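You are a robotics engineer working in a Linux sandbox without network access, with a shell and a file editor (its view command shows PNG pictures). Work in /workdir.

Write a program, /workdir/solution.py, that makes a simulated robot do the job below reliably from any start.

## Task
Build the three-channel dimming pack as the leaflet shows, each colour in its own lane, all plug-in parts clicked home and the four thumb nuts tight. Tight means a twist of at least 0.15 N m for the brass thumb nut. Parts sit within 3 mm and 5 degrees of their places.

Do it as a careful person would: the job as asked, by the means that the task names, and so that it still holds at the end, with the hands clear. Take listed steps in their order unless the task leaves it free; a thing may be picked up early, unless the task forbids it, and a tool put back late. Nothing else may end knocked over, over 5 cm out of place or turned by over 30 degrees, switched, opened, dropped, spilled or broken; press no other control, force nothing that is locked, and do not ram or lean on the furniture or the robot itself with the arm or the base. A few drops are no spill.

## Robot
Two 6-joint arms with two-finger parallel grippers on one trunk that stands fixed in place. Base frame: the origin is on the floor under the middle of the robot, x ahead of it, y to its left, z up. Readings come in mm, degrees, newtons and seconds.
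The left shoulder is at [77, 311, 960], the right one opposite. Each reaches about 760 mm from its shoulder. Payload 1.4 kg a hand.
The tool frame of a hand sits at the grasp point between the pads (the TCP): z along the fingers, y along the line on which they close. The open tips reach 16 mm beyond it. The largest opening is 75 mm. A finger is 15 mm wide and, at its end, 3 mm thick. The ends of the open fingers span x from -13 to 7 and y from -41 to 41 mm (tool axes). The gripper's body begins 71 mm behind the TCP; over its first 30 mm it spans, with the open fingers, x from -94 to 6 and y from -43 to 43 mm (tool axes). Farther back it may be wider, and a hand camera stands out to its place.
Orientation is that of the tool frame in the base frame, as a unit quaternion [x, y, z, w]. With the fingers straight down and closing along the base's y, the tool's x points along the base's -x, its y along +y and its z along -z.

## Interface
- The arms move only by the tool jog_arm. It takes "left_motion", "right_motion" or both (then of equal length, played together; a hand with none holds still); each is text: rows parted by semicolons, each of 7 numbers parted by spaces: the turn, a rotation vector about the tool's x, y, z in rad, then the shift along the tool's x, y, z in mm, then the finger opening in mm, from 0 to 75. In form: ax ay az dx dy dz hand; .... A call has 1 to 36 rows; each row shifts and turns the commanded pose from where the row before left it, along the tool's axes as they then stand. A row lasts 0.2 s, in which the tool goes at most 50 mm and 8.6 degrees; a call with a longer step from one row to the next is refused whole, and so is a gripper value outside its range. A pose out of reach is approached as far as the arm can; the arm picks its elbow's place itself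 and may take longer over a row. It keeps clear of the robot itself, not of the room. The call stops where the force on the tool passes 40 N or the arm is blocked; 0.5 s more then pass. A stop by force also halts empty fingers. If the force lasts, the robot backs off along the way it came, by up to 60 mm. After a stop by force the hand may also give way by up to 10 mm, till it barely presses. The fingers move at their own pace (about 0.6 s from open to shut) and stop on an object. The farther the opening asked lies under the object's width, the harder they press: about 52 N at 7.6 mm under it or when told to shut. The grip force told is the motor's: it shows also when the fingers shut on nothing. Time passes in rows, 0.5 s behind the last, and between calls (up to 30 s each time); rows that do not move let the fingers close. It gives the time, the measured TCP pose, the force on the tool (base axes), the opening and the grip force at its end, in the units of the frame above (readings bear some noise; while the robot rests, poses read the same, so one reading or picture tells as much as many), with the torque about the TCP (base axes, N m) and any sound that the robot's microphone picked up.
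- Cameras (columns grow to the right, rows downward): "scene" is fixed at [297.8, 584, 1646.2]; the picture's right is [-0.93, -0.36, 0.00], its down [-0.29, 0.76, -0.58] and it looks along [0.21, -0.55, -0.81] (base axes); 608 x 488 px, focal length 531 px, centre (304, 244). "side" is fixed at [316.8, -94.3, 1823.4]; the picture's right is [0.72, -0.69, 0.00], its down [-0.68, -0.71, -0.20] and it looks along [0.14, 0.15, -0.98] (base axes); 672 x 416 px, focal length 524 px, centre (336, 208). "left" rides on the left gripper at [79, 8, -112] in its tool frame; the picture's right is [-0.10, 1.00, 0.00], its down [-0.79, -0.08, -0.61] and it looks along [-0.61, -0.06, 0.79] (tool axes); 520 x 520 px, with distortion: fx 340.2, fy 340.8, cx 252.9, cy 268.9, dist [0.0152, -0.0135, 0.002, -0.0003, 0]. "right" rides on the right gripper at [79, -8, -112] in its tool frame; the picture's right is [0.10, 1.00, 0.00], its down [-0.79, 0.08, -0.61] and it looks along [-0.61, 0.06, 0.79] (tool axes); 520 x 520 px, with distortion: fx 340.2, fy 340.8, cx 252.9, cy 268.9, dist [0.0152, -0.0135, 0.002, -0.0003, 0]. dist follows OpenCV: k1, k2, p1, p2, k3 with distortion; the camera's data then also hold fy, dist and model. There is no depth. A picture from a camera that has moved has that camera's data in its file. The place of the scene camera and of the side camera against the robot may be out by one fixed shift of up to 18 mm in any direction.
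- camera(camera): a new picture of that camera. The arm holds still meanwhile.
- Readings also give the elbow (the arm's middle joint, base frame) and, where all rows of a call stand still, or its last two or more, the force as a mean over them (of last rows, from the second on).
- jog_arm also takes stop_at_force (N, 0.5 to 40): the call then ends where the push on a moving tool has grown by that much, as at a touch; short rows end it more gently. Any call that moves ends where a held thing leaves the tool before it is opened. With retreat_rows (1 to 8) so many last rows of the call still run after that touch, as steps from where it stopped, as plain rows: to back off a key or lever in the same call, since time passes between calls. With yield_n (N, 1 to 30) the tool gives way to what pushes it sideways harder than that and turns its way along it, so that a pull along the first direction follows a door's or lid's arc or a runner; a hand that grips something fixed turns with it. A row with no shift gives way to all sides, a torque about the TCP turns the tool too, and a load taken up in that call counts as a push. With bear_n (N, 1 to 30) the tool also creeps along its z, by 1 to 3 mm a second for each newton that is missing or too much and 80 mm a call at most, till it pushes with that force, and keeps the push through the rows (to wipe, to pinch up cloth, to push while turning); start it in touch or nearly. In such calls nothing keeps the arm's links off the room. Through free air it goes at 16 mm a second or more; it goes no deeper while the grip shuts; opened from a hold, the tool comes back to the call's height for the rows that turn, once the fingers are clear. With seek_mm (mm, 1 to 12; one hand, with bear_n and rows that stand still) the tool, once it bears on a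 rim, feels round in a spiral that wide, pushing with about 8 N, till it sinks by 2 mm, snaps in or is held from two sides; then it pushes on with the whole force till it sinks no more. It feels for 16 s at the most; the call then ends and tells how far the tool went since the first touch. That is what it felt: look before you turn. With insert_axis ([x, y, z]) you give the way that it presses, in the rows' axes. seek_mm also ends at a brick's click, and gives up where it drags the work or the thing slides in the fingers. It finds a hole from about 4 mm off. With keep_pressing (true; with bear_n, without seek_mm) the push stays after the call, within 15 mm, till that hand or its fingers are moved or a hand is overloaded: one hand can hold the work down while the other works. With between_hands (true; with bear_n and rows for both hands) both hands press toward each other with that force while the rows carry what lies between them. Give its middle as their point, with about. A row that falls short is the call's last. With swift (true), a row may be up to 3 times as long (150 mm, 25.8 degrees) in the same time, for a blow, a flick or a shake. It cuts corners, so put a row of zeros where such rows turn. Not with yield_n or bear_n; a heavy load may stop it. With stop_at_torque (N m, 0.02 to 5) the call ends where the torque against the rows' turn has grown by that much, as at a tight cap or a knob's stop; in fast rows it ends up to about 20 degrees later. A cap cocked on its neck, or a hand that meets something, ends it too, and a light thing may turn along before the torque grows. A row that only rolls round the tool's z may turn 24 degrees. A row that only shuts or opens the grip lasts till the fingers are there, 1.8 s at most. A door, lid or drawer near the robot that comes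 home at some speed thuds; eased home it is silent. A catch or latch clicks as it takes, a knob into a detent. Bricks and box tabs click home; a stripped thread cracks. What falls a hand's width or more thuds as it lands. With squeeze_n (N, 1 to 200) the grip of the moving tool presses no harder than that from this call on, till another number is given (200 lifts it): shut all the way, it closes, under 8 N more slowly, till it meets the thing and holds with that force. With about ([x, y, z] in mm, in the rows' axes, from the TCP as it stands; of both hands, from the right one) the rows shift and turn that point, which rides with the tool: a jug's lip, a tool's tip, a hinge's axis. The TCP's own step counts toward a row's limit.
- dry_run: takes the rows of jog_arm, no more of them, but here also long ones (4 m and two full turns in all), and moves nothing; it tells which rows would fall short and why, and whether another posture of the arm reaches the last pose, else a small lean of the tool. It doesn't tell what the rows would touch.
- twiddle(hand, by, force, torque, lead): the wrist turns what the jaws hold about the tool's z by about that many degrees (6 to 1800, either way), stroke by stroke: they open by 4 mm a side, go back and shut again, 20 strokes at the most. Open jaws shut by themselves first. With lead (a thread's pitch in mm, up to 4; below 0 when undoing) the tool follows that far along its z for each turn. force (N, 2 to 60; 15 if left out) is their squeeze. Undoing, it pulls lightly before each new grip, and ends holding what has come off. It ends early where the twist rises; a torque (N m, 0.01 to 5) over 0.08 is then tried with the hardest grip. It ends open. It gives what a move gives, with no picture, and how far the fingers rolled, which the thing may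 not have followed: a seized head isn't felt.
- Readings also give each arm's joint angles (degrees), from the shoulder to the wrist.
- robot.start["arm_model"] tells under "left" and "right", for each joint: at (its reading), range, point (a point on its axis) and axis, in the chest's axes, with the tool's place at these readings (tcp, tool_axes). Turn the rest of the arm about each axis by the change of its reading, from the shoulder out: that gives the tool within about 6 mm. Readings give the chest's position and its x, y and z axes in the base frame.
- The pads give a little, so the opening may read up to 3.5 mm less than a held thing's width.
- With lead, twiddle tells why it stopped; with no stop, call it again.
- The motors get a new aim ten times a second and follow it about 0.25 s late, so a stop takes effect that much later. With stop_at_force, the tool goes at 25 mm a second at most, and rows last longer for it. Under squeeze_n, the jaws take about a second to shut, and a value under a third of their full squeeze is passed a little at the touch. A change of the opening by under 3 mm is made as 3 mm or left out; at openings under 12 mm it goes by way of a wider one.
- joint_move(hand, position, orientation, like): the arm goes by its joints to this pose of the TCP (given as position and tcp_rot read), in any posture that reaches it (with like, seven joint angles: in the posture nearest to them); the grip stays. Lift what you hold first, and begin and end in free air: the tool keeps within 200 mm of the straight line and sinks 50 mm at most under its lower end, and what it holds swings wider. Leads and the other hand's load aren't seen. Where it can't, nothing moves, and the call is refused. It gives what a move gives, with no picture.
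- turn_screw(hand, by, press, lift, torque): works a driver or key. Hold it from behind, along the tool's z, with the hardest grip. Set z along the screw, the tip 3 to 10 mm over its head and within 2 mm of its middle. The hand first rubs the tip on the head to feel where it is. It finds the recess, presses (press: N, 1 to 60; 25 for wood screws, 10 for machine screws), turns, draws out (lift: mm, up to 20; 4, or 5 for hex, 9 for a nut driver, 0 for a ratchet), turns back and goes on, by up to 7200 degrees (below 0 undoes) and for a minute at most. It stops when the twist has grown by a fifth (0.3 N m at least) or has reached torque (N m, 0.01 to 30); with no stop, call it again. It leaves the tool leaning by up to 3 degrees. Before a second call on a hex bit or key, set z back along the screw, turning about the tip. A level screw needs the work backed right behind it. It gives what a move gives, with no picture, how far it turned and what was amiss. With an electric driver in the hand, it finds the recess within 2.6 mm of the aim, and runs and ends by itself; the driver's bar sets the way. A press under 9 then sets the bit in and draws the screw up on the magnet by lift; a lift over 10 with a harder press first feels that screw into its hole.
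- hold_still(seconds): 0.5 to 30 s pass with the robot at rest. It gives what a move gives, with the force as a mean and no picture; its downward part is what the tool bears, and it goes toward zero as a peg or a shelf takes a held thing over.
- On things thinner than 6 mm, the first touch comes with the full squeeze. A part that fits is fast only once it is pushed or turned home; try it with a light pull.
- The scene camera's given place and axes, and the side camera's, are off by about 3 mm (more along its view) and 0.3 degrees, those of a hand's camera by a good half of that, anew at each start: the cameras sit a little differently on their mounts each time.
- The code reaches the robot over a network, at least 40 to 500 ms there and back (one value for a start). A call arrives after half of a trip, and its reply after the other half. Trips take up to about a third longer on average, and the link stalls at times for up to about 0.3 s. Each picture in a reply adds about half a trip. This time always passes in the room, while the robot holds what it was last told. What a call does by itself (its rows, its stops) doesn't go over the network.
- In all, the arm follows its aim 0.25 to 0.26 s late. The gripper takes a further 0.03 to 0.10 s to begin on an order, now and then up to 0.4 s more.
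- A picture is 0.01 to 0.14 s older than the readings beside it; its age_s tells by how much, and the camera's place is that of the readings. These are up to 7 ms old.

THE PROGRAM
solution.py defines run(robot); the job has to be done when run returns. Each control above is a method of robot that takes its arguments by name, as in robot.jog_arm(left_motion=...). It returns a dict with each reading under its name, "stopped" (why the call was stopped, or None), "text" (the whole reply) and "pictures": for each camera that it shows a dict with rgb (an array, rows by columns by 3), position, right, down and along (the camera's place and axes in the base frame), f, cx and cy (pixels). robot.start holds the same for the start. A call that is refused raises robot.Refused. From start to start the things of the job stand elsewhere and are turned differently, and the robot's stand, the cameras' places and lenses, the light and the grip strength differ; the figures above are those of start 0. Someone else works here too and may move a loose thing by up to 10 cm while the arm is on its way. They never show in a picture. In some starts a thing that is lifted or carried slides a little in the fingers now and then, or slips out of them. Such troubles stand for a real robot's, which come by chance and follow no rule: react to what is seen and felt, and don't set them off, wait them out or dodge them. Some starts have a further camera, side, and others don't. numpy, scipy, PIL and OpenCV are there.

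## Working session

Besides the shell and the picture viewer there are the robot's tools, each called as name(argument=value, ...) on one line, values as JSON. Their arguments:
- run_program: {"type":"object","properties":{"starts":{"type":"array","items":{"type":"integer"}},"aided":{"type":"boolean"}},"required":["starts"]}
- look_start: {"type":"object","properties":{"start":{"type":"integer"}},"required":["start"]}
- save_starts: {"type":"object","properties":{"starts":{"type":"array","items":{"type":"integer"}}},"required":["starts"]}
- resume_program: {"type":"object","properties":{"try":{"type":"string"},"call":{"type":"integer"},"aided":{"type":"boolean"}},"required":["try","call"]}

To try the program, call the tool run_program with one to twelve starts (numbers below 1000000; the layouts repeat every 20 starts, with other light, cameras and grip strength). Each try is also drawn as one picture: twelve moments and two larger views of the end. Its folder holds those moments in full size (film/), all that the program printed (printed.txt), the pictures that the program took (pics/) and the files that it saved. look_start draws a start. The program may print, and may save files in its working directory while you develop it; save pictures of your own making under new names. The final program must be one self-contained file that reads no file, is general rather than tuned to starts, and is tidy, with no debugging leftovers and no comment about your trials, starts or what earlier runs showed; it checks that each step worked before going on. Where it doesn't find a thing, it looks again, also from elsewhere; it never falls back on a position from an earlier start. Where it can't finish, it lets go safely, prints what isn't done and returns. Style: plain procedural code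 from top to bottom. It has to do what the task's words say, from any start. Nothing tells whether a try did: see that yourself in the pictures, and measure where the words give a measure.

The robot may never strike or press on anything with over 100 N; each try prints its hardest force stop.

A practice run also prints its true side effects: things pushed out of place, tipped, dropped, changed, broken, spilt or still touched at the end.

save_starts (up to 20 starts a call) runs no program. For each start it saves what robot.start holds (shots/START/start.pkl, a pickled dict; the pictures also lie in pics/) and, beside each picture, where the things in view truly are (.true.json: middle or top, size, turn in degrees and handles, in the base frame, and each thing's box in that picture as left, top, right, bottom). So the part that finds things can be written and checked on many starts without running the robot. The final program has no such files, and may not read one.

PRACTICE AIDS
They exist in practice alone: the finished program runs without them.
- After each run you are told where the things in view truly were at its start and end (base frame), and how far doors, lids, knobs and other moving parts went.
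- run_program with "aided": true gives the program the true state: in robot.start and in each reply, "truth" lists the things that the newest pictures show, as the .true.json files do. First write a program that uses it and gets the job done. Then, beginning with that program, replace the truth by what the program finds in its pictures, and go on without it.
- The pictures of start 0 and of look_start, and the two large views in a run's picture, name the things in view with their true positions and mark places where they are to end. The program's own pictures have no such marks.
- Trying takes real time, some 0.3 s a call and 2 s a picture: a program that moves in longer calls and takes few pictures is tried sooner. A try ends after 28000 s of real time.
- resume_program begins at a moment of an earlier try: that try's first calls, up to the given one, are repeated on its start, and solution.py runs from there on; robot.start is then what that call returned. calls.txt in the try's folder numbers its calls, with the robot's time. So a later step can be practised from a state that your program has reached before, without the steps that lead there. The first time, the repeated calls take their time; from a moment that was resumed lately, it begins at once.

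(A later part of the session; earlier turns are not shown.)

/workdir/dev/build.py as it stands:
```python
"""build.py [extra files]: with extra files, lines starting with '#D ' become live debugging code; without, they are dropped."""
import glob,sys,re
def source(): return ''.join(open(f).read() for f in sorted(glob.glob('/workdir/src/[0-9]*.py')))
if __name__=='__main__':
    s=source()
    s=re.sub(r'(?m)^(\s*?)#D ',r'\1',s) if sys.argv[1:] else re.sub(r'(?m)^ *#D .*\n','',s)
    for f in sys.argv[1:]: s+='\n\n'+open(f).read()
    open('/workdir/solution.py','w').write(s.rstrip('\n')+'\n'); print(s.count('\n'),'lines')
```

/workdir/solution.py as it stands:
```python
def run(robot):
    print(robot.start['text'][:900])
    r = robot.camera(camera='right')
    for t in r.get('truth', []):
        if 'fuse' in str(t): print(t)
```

resume_program(try="046_start203", call=622, aided=true)

```text
start 203: the program ran to its end; ended at 867 s after 1 calls; force stops 0; side effects: pack case is still touched; pack fuse0 is still touched; picture: runs/047_start203/film.png
truly, at the start (base frame, mm): black face plate middle [576.0, -353.0, 778.0], turned -90.0 degrees; white outlet module middle [569.0, 231.0, 767.0], turned -160.0 degrees; white outlet module middle [480.0, 186.0, 767.0], turned -167.0 degrees; white outlet module middle [593.0, 74.0, 767.0], turned -170.0 degrees; yellow fuse middle [397.0, 223.0, 757.0], turned 36.0 degrees; yellow fuse middle [560.0, 127.0, 757.0], turned -76.0 degrees; yellow fuse middle [562.0, 185.0, 757.0], turned -108.0 degrees; red dimmer module middle [495.0, 103.0, 766.0], turned -60.0 degrees; green dimmer module middle [424.0, -48.0, 766.0], turned -40.0 degrees; blue dimmer module middle [307.0, 286.0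, 763.0], turned 56.0 degrees; brass thumb nut middle [457.0, 245.0, 757.0], turned 176.0 degrees; brass thumb nut middle [347.0, 86.0, 757.0], turned 119.0 degrees; brass thumb nut middle [451.0, 11.0, 757.0], turned 40.0 degrees; brass thumb nut middle [330.0, 3.0, 746.0], turned -178.0 degrees; red lamp lens middle [375.0, -379.0, 758.0], turned -163.0 degrees; green lamp lens middle [420.0, -444.0, 758.0], turned 52.0 degrees
truly, at the end (base frame, mm): black face plate middle [576.0, -353.0, 778.0], turned -90.0 degrees; white outlet module middle [446.0, -155.0, 777.0], turned 90.0 degrees; white outlet module middle [446.0, -92.0, 777.0], turned -90.0 degrees; white outlet module middle [446.0, -30.0, 777.0], turned -90.0 degrees; yellow fuse middle [410.0, -93.0, 772.0], turned 90.0 degrees; yellow fuse middle [410.0, -31.0, 771.0], turned 90.0 degrees; yellow fuse middle [562.0, 185.0, 757.0], turned -108.0 degrees; red dimmer module middle [495.0, 103.0, 766.0], turned -60.0 degrees; green dimmer module middle [406.0, 116.0, 774.0], turned 70.0 degrees; blue dimmer module middle [307.0, 286.0, 763.0], turned 56.0 degrees; brass thumb nut middle [457.0, 245.0, 757.0], turned 176.0 degrees; brass thumb nut middle [347.0, 86.0, 757.0], turned 119.0 degrees; brass thumb nut middle [431.0, 175.0, 757.0], turned 49.0 degrees; brass thumb nut middle [382.0, 176.0, 757.0], turned -179.0 degrees; red lamp lens middle [375.0, -379.0, 758.0], turned -163.0 degrees; green lamp lens middle [420.0, -444.0, 758.0], turned 52.0 degrees
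clock: 866.9
left_position: [258.1, 406.4, 985.9]
left_tcp_rot: [-0.177, 0.984, -0.022, -0.015]
left_wrist_force: [0.0, 0.0, 0.2]
left_torque: [0.0, 0.03, -0.01]
left_finger_gap: 74.9
left_grasp_force: 0.0
left_joint angles: [-28.1, 1.4, 0.0, 102.3, 78.7, 88.2, -7.7]
left_elbow: [82.9, 311.9, 1224.1]
right_position: [413.4, -97.7, 783.1]
right_tcp_rot: [-0.02, 0.997, -0.017, 0.074]
right_wrist_force: [0.1, 0.1, 2.2]
right_torque: [-0.06, 0.14, 0.12]
right_finger_gap: 23.0
right_grasp_force: 58.8
right_joint angles: [29.4, 42.9, 0.0, 90.8, 39.7, 95.7, 26.7]
right_elbow: [234.0, -202.1, 1153.1]
right joints allow a turn about the tool's z of: [90.0, -150.0]
chest position: [-0.2, 0.0, 960.0]
chest axes: [[1.0, 0.0, -0.0001], [0.0, 1.0, 0.0], [0.0001, 0.0, 1.0]]
stops so far: 1
stopped in row 9 (right hand): the arm was blocked (hand on something outside); the commanded pose is now the meas
{'name': 'yellow fuse', 'centre': [410.0, -93.0, 772.0], 'size': [24.0, 12.0, 22.0], 'yaw': 90.0, 'tilt': 1, 'foot_top_z': [761.0, 784.0]}
{'name': 'yellow fuse', 'centre': [410.0, -31.0, 771.0], 'size': [24.0, 12.0, 22.0], 'yaw': 90.0, 'tilt': 1, 'foot_top_z': [760.0, 782.0]}
{'name': 'yellow fuse', 'centre': [562.0, 185.0, 757.0], 'size': [24.0, 12.0, 22.0], 'yaw': -108.0, 'tilt': 90, 'foot_top_z': [751.0, 763.0]}
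```

resume_program(try="046_start203", call=627, aided=true)

```text
start 203: the program ran to its end; ended at 873 s after 1 calls; force stops 0; side effects: none; picture: runs/048_start203/film.png
truly, at the start (base frame, mm): black face plate middle [576.0, -353.0, 778.0], turned -90.0 degrees; white outlet module middle [569.0, 231.0, 767.0], turned -160.0 degrees; white outlet module middle [480.0, 186.0, 767.0], turned -167.0 degrees; white outlet module middle [593.0, 74.0, 767.0], turned -170.0 degrees; yellow fuse middle [397.0, 223.0, 757.0], turned 36.0 degrees; yellow fuse middle [560.0, 127.0, 757.0], turned -76.0 degrees; yellow fuse middle [562.0, 185.0, 757.0], turned -108.0 degrees; red dimmer module middle [495.0, 103.0, 766.0], turned -60.0 degrees; green dimmer module middle [424.0, -48.0, 766.0], turned -40.0 degrees; blue dimmer module middle [307.0, 286.0, 763.0], turned 56.0 degrees; brass thumb nut middle [457.0, 245.0, 757.0], turned 176.0 degrees; brass thumb nut middle [347.0, 86.0, 757.0], turned 119.0 degrees; brass thumb nut middle [451.0, 11.0, 757.0], turned 40.0 degrees; brass thumb nut middle [330.0, 3.0, 746.0], turned -178.0 degrees; red lamp lens middle [375.0, -379.0, 758.0], turned -163.0 degrees; green lamp lens middle [420.0, -444.0, 758.0], turned 52.0 degrees
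truly, at the end (base frame, mm): black face plate middle [576.0, -353.0, 778.0], turned -90.0 degrees; white outlet module middle [446.0, -155.0, 777.0], turned 90.0 degrees; white outlet module middle [446.0, -92.0, 777.0], turned -90.0 degrees; white outlet module middle [446.0, -30.0, 777.0], turned -90.0 degrees; yellow fuse middle [410.0, -93.0, 772.0], turned 90.0 degrees; yellow fuse middle [410.0, -31.0, 771.0], turned 90.0 degrees; yellow fuse middle [562.0, 185.0, 757.0], turned -108.0 degrees; red dimmer module middle [495.0, 103.0, 766.0], turned -60.0 degrees; green dimmer module middle [406.0, 116.0, 774.0], turned 70.0 degrees; blue dimmer module middle [307.0, 286.0, 763.0], turned 56.0 degrees; brass thumb nut middle [457.0, 245.0, 757.0], turned 176.0 degrees; brass thumb nut middle [347.0, 86.0, 757.0], turned 119.0 degrees; brass thumb nut middle [431.0, 175.0, 757.0], turned 49.0 degrees; brass thumb nut middle [382.0, 176.0, 757.0], turned -179.0 degrees; red lamp lens middle [375.0, -379.0, 758.0], turned -163.0 degrees; green lamp lens middle [420.0, -444.0, 758.0], turned 52.0 degrees
clock: 872.6
left_position: [258.1, 406.4, 986.0]
left_tcp_rot: [-0.177, 0.984, -0.022, -0.015]
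left_wrist_force: [-0.2, -0.1, 0.1]
left_mean force: [-0.21, 0.01, -0.28]
left_torque: [0.0, -0.01, -0.03]
left_finger_gap: 74.9
left_grasp_force: 0.1
left_joint angles: [-28.1, 1.4, 0.0, 102.3, 78.8, 88.2, -7.7]
left_elbow: [83.2, 311.9, 1224.0]
right_position: [409.7, -98.3, 784.0]
right_tcp_rot: [-0.022, 0.997, -0.02, 0.065]
right_wrist_force: [0.2, 0.6, 1.1]
right_mean force: [-0.25, -0.01, -0.19]
right_torque: [0.03, -0.01, 0.0]
right_finger_gap: 30.0
right_grasp_force: 0.1
right_joint angles: [29.5, 43.1, 0.0, 90.3, 41.1, 95.6, 26.7]
right_elbow: [233.9, -200.9, 1153.1]
left joints allow a turn about the tool's z of: [110.0, -130.0]
chest position: [-0.2, 0.0, 960.0]
chest axes: [[1.0, 0.0, 0.0], [0.0, 1.0, 0.0], [0.0, 0.0, 1.0]]
stops so far: 1
{'name': 'yellow fuse', 'centre': [410.0, -93.0, 772.0], 'size': [24.0, 12.0, 22.0], 'yaw': 90.0, 'tilt': 1, 'foot_top_z': [761.0, 784.0]}
{'name': 'yellow fuse', 'centre': [410.0, -31.0, 771.0], 'size': [24.0, 12.0, 22.0], 'yaw': 90.0, 'tilt': 1, 'foot_top_z': [760.0, 782.0]}
{'name': 'yellow fuse', 'centre': [562.0, 185.0, 757.0], 'size': [24.0, 12.0, 22.0], 'yaw': -108.0, 'tilt': 90, 'foot_top_z': [751.0, 763.0]}
```

View /workdir/tmp/b.png

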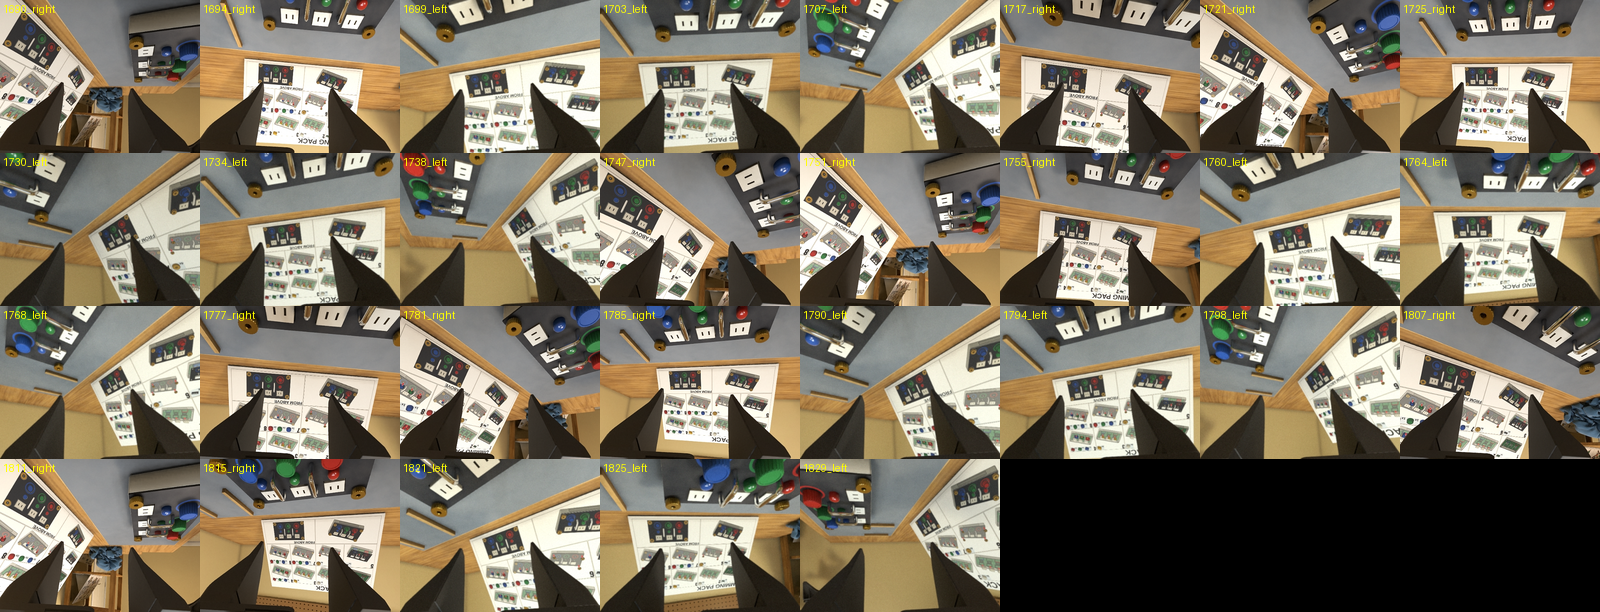

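```bash
cd /workdir && python3 dev/build.py && wc -l solution.py && cmp solution.py tmp/solution_046.py; ls src; wc -l src/*; ls runs | tail -20
```

```text
2290 lines
2290 solution.py
10_head.py
20_arm.py
30_motion.py
40_shapes.py
45_models.py
50_vision.py
55_room.py
60_calib.py
65_find.py
68_stock.py
70_grasp.py
75_handle.py
80_plug.py
84_plate.py
86_nuts.py
88_case.py
90_job.py
   100 src/10_head.py
   113 src/20_arm.py
   103 src/30_motion.py
    63 src/40_shapes.py
    88 src/45_models.py
   137 src/50_vision.py
   161 src/55_room.py
   160 src/60_calib.py
   254 src/65_find.py
   158 src/68_stock.py
   230 src/70_grasp.py
   199 src/75_handle.py
   108 src/80_plug.py
    61 src/84_plate.py
   141 src/86_nuts.py
   122 src/88_case.py
   124 src/90_job.py
  2322 total
045_start183
045_start185
045_start187
045_start191
045_start192
045_start199
046_start200
046_start201
046_start203
046_start205
046_start207
046_start209
046_start210
046_start211
046_start212
046_start216
046_start219
046_start220
047_start203
048_start203
```

```bash
cd /workdir && cat src/80_plug* src/88_case* src/90_job*
```

```text
# ---------------------------------------------------------------------------------------------------- plugging in

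MOUTHS = dict(outlet=6.8, fuse=6.8, dimmer=6.8, lens=POST, knob=15.)
ASIDE = 4.2


def snapped():
    return 'snap' in state['sounds'] or 'click' in state['sounds']


def rock(hand, point, force):
    """Bears down lightly and twists to and fro, so that a part finds its way past the chamfers."""
    joints, start = read_joints(hand), state[hand]['aim']
    push = deflection(hand, -UP, point)
    twist = np.linalg.solve(arm_jacobian(hand, joints, point), np.r_[0, 0, 0, 0, 0, DEG])
    loads = [(.3, 0), (.6, 0), (1, 1.5), (1, 3), (1, 0), (1, -3), (1, -1.5), (1, 2), (1, -1), (1, 0), (.5, 0)]
    play(hand, [start + share * force * push + angle * twist for share, angle in loads])


def press(hand, point, force):
    """Pushes straight down at a point and eases off again. Tells whether something has snapped home."""
    arm, push = state[hand], deflection(hand, -UP, point)
    rest = read_joints(hand) + arm['droop']
    full = rest + force * push
    play(hand, np.vstack([paced(hand, [arm['aim'], full], .6), full, paced(hand, [full, rest + 2 * push], .8)]))
    #D log('    press %.0f'%force,'J2 %.1f'%(force*push[1]/DEG),state['sounds'].strip())
    return snapped()


def press_home(hand, point, again):
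    """Presses harder and harder, as far as the arm can keep it up; when it is done again, briefly beyond that."""
    most = min(38., 11.3 * DEG / abs(deflection(hand, -UP, point)[1]))
    return any(press(hand, point, share * most) for share in ((1, 1.2, 1.4) if again else (.6, .8, 1)))


def relax(hand):
    """Takes the load off the arm, so that it stays where it is when the fingers open."""
    play(hand, paced(hand, [state[hand]['aim'], read_joints(hand) + state[hand]['droop']], .4))


def gauge_grip(hand, excess):
    """Corrects the held part's depth in the picture, which one view hardly tells, when it seems too high by so much."""
    part, tool = state[hand]['held'], tool_pose(hand)
    shift = along_sight(tool @ camera_mount(hand), tool @ part['grip'], -np.clip(excess, -7, 7))
    part['grip'] = inverse(tool) @ frame(shift) @ tool @ part['grip']
    return shift


def grip_higher(hand, grasp):
    """Takes a seated part higher up, as planned or more, in case the fingers come to rest before it is home."""
    part = state[hand]['held']
    relax(hand)
    pose = tool_pose(hand) @ part['grip']
    higher = raised(tool_pose(hand), max(2.5, (pose @ grasp - tool_pose(hand))[2, 3]))
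    set_gap(hand, part['gap'] + 7)
    settle(hand, higher, .4)
    set_gap(hand, 0.)
    part['grip'] = inverse(tool_pose(hand)) @ pose
    #D log('  HIGHER',step_between(higher,tool_pose(hand))/U6)


def touch_mouth(hand, seat, seen, bias):
    """Sets the held part on the mouth of its seat, a little aside, to feel how deep it lies in the grip."""
    part = state[hand]['held']
    mouth = MOUTHS[part['kind']]
    sides = raised(seen, mouth) @ inverse(part['grip']) @ frame([[0, -ASIDE, 0], [0, ASIDE, 0]])
    side = sides[clearance(height_map(obstacles(), 4), sides, hand_points(part['gap'])).argmax()]
    come_down(hand, raised(side, 3.5), bias, 11.)
    off = sight_seat(hand, seat)[1]
    #D log('  TOUCH',part['kind'],off/U6,'excess %.1f'%(off[2]-mouth),'tool over aim %.1f'%(tool_pose(hand)[2,3]-side[2,3]))
    if abs(off[:3] @ side[:3, 1]) > 2.3:
        gauge_grip(hand, off[2] - mouth)


def plug_in(plan):
    """Lowers the held part into its seat, feeling round for it if need be, and presses it until it snaps home."""
    hand, seat = plan['hand'], inverse(state['case']) @ plan['seat']
    part = state[hand]['held']
    mouth, presses = MOUTHS[part['kind']], 0
    seen, bias = line_up(hand, seat, mouth + 3.5)
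    state['sounds'] = ''
    touch_mouth(hand, seat, seen, bias)
    for attempt, aim in enumerate([np.zeros(3)] * 3 + [*circle(1.2, 0, count=7)[[0, 3, 6, 2, 5, 1, 4]]]):
        if snapped() or presses == 2:
            break
        goal = frame(aim) @ raised(seen, mouth + 3.5) @ inverse(part['grip'])
        if not state[hand]['anchored']:
            travel(hand, raised(goal, RUN_UP))
        come_down(hand, goal, bias, 9.)
        rock(hand, seen[:3, 3], 5.)
        if not snapped():
            seen, off = sight_seat(hand, seat)
            #D log('  LANDED',part['kind'],off/U6,'aim',aim[:2],'tips %.1f'%(carry(inverse(part['grip']),hand_points(part['gap']))[:,2].min()+KINDS[part['kind']]['size'][2]/2))
            if off[2] > mouth + .7:
                off[:3] += gauge_grip(hand, off[2] - mouth)
            if off[2] < mouth - 1.2 or part['kind'] in SOCKETS and attempt % 4 == 3:
                if not press_home(hand, seen[:3, 3], presses > 0) and not presses and off[2] < mouth - 1.2:
                    grip_higher(hand, plan['grasp'])
                presses += 1
            bias[:2] -= .6 * np.clip(off[:2] - aim[:2], -3, 3)
    if not snapped():
        raise Trouble(f'the {part["kind"]} did not go home')
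    #D log('  HOME',part['kind'],step_between(seen,look(hand)['tool']@part['grip'])/U6)
    relax(hand)
    part['fitted'] = True
    let_go(hand, state['case'] @ seat, 7)


# ---------------------------------------------------------------------------------------------------- moving the case

WORKING_X, LONGEST_PULL, WALL, WALL_OPENING = 410., 140., 2.7, 20.
SLIDE = np.array([1., 1., 0., 0., 0., 90.])


def refind_case():
    """Looks for the case where it was last seen, and wherever else a view suggests."""
    last = state['case']
    for hand in sorted(HANDS, key=lambda hand: hand != nearer_hand(last[:3, 3])):
        for angles, distance in (((0, 15), 290), ((45, 25), 340), ((-45, 25), 400)):
            for view in close_views(hand, last[:3, 3], [angles], distance):
                if fitted_at(PLATE_SEAT):
                    guesses = [guess @ inverse(PLATE_SEAT) for guess in guess_plate(view)]
                else:
                    guesses = guess_case(view)
                for guess in (last, *guesses):
                    move_case(guess)
                    try:
                        return see_case(view)
                    except Trouble:
                        move_case(last)
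    raise Trouble('the case was not found again')


def clear_the_way(distance):
    """Moves aside whatever lies where the case is to be drawn."""
    lane = [([block(distance + 30, 266, -TABLE_DROP, 0, -distance / 2 - 66)], state['case'])]
    state['reserved'] = lane
    for _ in range(14):
        if len(state['parts']) < state['counted']:
            search()
        tops = height_map(lane, 0)
        in_the_way = [part for part in loose(state['parts']) if part['kind'] != 'plate'
                      and clearance(tops, part['pose'], part['shape']['corners']) < 100]
        if not in_the_way:
            return
        if not any(move_aside(part) for part in sorted(in_the_way, key=lambda part: -part['pose'][2, 3])):
            break
    raise Trouble('the way for the case could not be cleared')


def slide(hand, goal, lift):
    """Takes the tool to a goal in short steps, leaning into the way as hard as the sliding case needs.

    A turn counts as the way that it makes at the lever in SLIDE. A lifting force takes some of the case's weight
    off the mat; it is lessened whenever the tool rides up.
    """
    arm, start = state[hand], tool_pose(hand)
    whole = step_between(start, goal)
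    length, way = np.linalg.norm(whole * SLIDE), unit(whole * SLIDE) * SLIDE
    done, force, stops = 0., 3., 0
    while done < length - 2 and force < 26 and stops < 4:
        wanted = min(done + 16, length + 4)
        ahead = nudged(start, whole * wanted / length)
        leaning = deflection(hand, force * way[:3] + lift * UP, ahead[:3, 3], force * way[3:])
        ran = play(hand, paced(hand, [arm['aim'], readings_for(hand, ahead) + arm['droop'] + leaning], .3))
        done, before = step_between(start, tool_pose(hand)) @ way, done
        force += .12 * (wanted - done) + (done - before < 2) if ran else -1
        lift = max(lift - .4 * np.clip((tool_pose(hand) - ahead)[2, 3] - 6, 0, 5), 0.)
        stops += not ran
        #D log('    drag %.0f of %.0f F %.1f L %.1f'%(done,length,force,lift),step_between(ahead,tool_pose(hand))/U6)
    relax(hand)


def astray(goal):
    return np.linalg.norm(step_between(state['case'], goal) * SLIDE) > 25


def haul(hand, grasp, width, goal, lift):
    """Closes the hovering hand on the case, or on the plate on it, and slides it to a goal."""
    opening = state[hand]['gap']
    creep(hand, state['case'] @ grasp, 1.)
    if abs(set_gap(hand, 0.) - width) > 4:
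        raise Trouble('the fingers missed the case')
    #D log('    shut',reading(hand,'finger_gap'))
    slide(hand, goal @ grasp, lift)
    move_case(tool_pose(hand) @ inverse(grasp))
    set_gap(hand, opening)
    rise(hand)
    refind_case()
    #D log('HAULED',step_between(goal,state['case'])/U6)
    if astray(goal):
        raise Trouble('the case did not follow')


def draw_case_near():
    """Takes the case by its near wall and draws it to where the arms can press firmly."""
    drawn = -carry(inverse(state['station']), [state['case'][:3, 3]])[0, 0]
    distance = min(state['case'][0, 3] - WORKING_X, LONGEST_PULL - drawn)
    if distance < 15:
        return
    clear_the_way(distance)
    refind_case()
    turns = np.vstack([tool_turn(yaw * DEG, np.arange(0, 43, 3) * DEG) for yaw in (90, -90)])
    grasps = frame([WALL / 2 - 66, 0, RIM - 7], turns) @ frame(-PINCH)
    start, end, tops = state['case'], state['case'] @ frame([-distance, 0, 0]), height_map(obstacles(), 1)
    scores = {hand: ease(hand, start @ grasps, WALL_OPENING, tops) + ease(hand, end @ grasps, WALL_OPENING, None)
              for hand in HANDS}
    hand = max(HANDS, key=lambda hand: scores[hand].max())
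    if scores[hand].max() < NO / 2:
        raise Trouble('the case is out of reach')
    grasp = grasps[scores[hand].argmax()]
    #D log('pinch',hand,tiltyaw(start@grasp),distance)
    take_turn(hand)
    travel(hand, raised(start @ grasp, APPROACH), WALL_OPENING)
    haul(hand, grasp, WALL, end, 3.)


def put_case_back():
    """Takes the finished pack by its handles and slides it to where the case stood."""
    if not astray(state['station']):
        return
    refind_case()
    plan = plate_grasp(fitted_at(PLATE_SEAT), state['station'] @ PLATE_SEAT, state['parts'])
    hand, grasp = plan['hand'], PLATE_SEAT @ plan['grasp']
    take_turn(hand)
    travel(hand, raised(state['case'] @ grasp, APPROACH), 75.)
    creep(hand, raised(see_case(look(hand)) @ grasp, APPROACH), 1.5)
    haul(hand, grasp, HANDLE_SPAN, state['station'], 9.)


# ---------------------------------------------------------------------------------------------------- the job

TIME_LIMIT = 10000.


def move_aside(part):
    """Moves a part to a free place. Tells whether anything has changed."""
    known = part.get('examined')
    part = look_closely(part)
    plan = part and plan_aside(part)
    #D log('aside',plan and (plan['hand'],plan['width'],'%.1f'%plan['score'],tiltyaw(part['pose']@plan['turned']@plan['grasp']),tiltyaw(plan['release']@plan['grasp']),carry(inverse(state['station']),[plan['rest'][:3,3]])[0]))
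    if plan:
        pick(part, plan)
        set_down(plan)
    return bool(plan) or not known


def neighbours(part, within):
    """Loose parts that lie close to a part, the nearest first."""
    distances = [(np.linalg.norm((other['pose'] - part['pose'])[:2, 3]), k) for k, other in enumerate(state['parts'])
                 if other is not part and other['kind'] != 'plate' and not other.get('fitted')]
    return [state['parts'][k] for distance, k in sorted(distances) if distance < within]


def covering(part):
    return [other for other in neighbours(part, 26) if other['pose'][2, 3] > part['pose'][2, 3] + 8]


def fetch(name, colour, seat):
    """Takes up a part in a grip with which it can be fitted, after regrasps if need be. Gives the plan for that."""
    for _ in range(9):
        if not loose(parts_of(name, colour)) or len(state['parts']) < state['counted']:
            search()
        goal = state['case'] @ seat
        choices = sorted(loose(parts_of(name, colour)), key=lambda part: (
            part.get('blocked', 0), bool(covering(part)), not part.get('staged'), apart(part['pose'], goal)))
        if not choices:
            raise Trouble(f'no {colour} {name} was found')
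        part = look_closely(choices[0])
        if not part or part['kind'] != name or any(move_aside(other) for other in covering(part)):
            continue
        plan = plan_move(part, goal)
        #D log('plan',brief(part),plan and (plan['hand'],float(plan['width']),'%.1f'%plan['score'],tiltyaw(part['pose']@plan['turned']@plan['grasp']),tiltyaw(plan.get('seat',plan.get('release'))@plan['grasp']),'seat' in plan))
        if not plan:
            part['blocked'] = part.get('blocked', 0) + 1
            crowd = [part, *neighbours(part, 75)]
            if not any(move_aside(other) for other in (crowd if part['blocked'] == 1 else reversed(crowd))):
                part['examined'] = False
                break
            continue
        pick(part, plan)
        if 'seat' in plan:
            return plan
        set_down(plan)
    raise Trouble(f'no {colour} {name} could be taken up')


def fit_part(name, colour, seat):
    if name == 'plate' and not fitted_at(seat):
        fit_plate()
    elif not fitted_at(seat):
        (start_nut if name == 'nut' else plug_in)(fetch(name, colour, seat))
    if name == 'nut' and not fitted_at(seat).get('tight'):
        run_down(fitted_at(seat), seat)


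def leaflet():
    """The parts in the leaflet's order, each with its colour and its seat on the case."""
    lanes, top = list(zip(LANES, LANE_COLOURS)), RIM + 3
    alike = {'outlet': 'white', 'fuse': 'yellow'}
    modules = [(name, alike.get(name, colour), frame([x, y, KINDS[name]['size'][2] / 2]))
               for name, (x, *_) in SOCKETS.items() for y, colour in lanes]
    nuts = [('nut', 'yellow', frame([x, y, top + 8.5])) for x, y in STUDS]
    lenses = [('lens', colour, frame([SOCKETS['fuse'][0], y, top + 4])) for y, colour in lanes]
    knobs = [('knob', colour, frame([SOCKETS['dimmer'][0], y, top + 10])) for y, colour in lanes]
    return [*modules, ('plate', 'black', PLATE_SEAT), *nuts, *lenses, *knobs]


def free_hands():
    """Puts down what a hand still holds, opens the fingers and lifts the hands clear."""
    for hand in HANDS:
        part = state[hand].get('held')
        if part and abs(reading(hand, 'finger_gap') - part['gap']) < 3:
            set_down(plan_putting_away(hand))
        state[hand].pop('held', None)
        set_gap(hand, reading(hand, 'finger_gap') + OPENING, squeeze_n=FULL_GRIP)
        rise(hand)


def withdraw():
    free_hands()
    for hand in HANDS:
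        park(hand)


def persist(step, *arguments):
    """Carries out a step and tells whether it worked. After trouble it frees the hands and tries again."""
    for state['setbacks'] in range(7 if step is withdraw or state['reply']['clock'] < TIME_LIMIT else 0):
        try:
            if state['setbacks']:
                free_hands()
            if state['setbacks'] and state['counted'] and step is not withdraw:
                refind_case()
            step(*arguments)
            return True
        except (Trouble, ValueError, state['robot'].Refused) as trouble:
            print(f'Setback: {trouble}')
            #D log('TROUBLE',trouble); checkpoint('trouble')
    return False


def run(robot):
    begin(robot)
    steps = leaflet()
    if persist(locate_case) and all(persist(calibrate, hand) for hand in HANDS) and persist(search):
        persist(draw_case_near)
        state['reserved'] = []
        while steps and persist(fit_part, *steps[0]):
            steps.pop(0)
        if not steps and not persist(put_case_back):
            print('Not done: sliding the pack back to where the case stood')
    if not persist(withdraw):
        print('Not done: moving the hands clear')
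    print('Not done: ' + ', '.join(f'{colour} {name}' for name, colour, _ in steps) if steps else 'The pack is built.')
```

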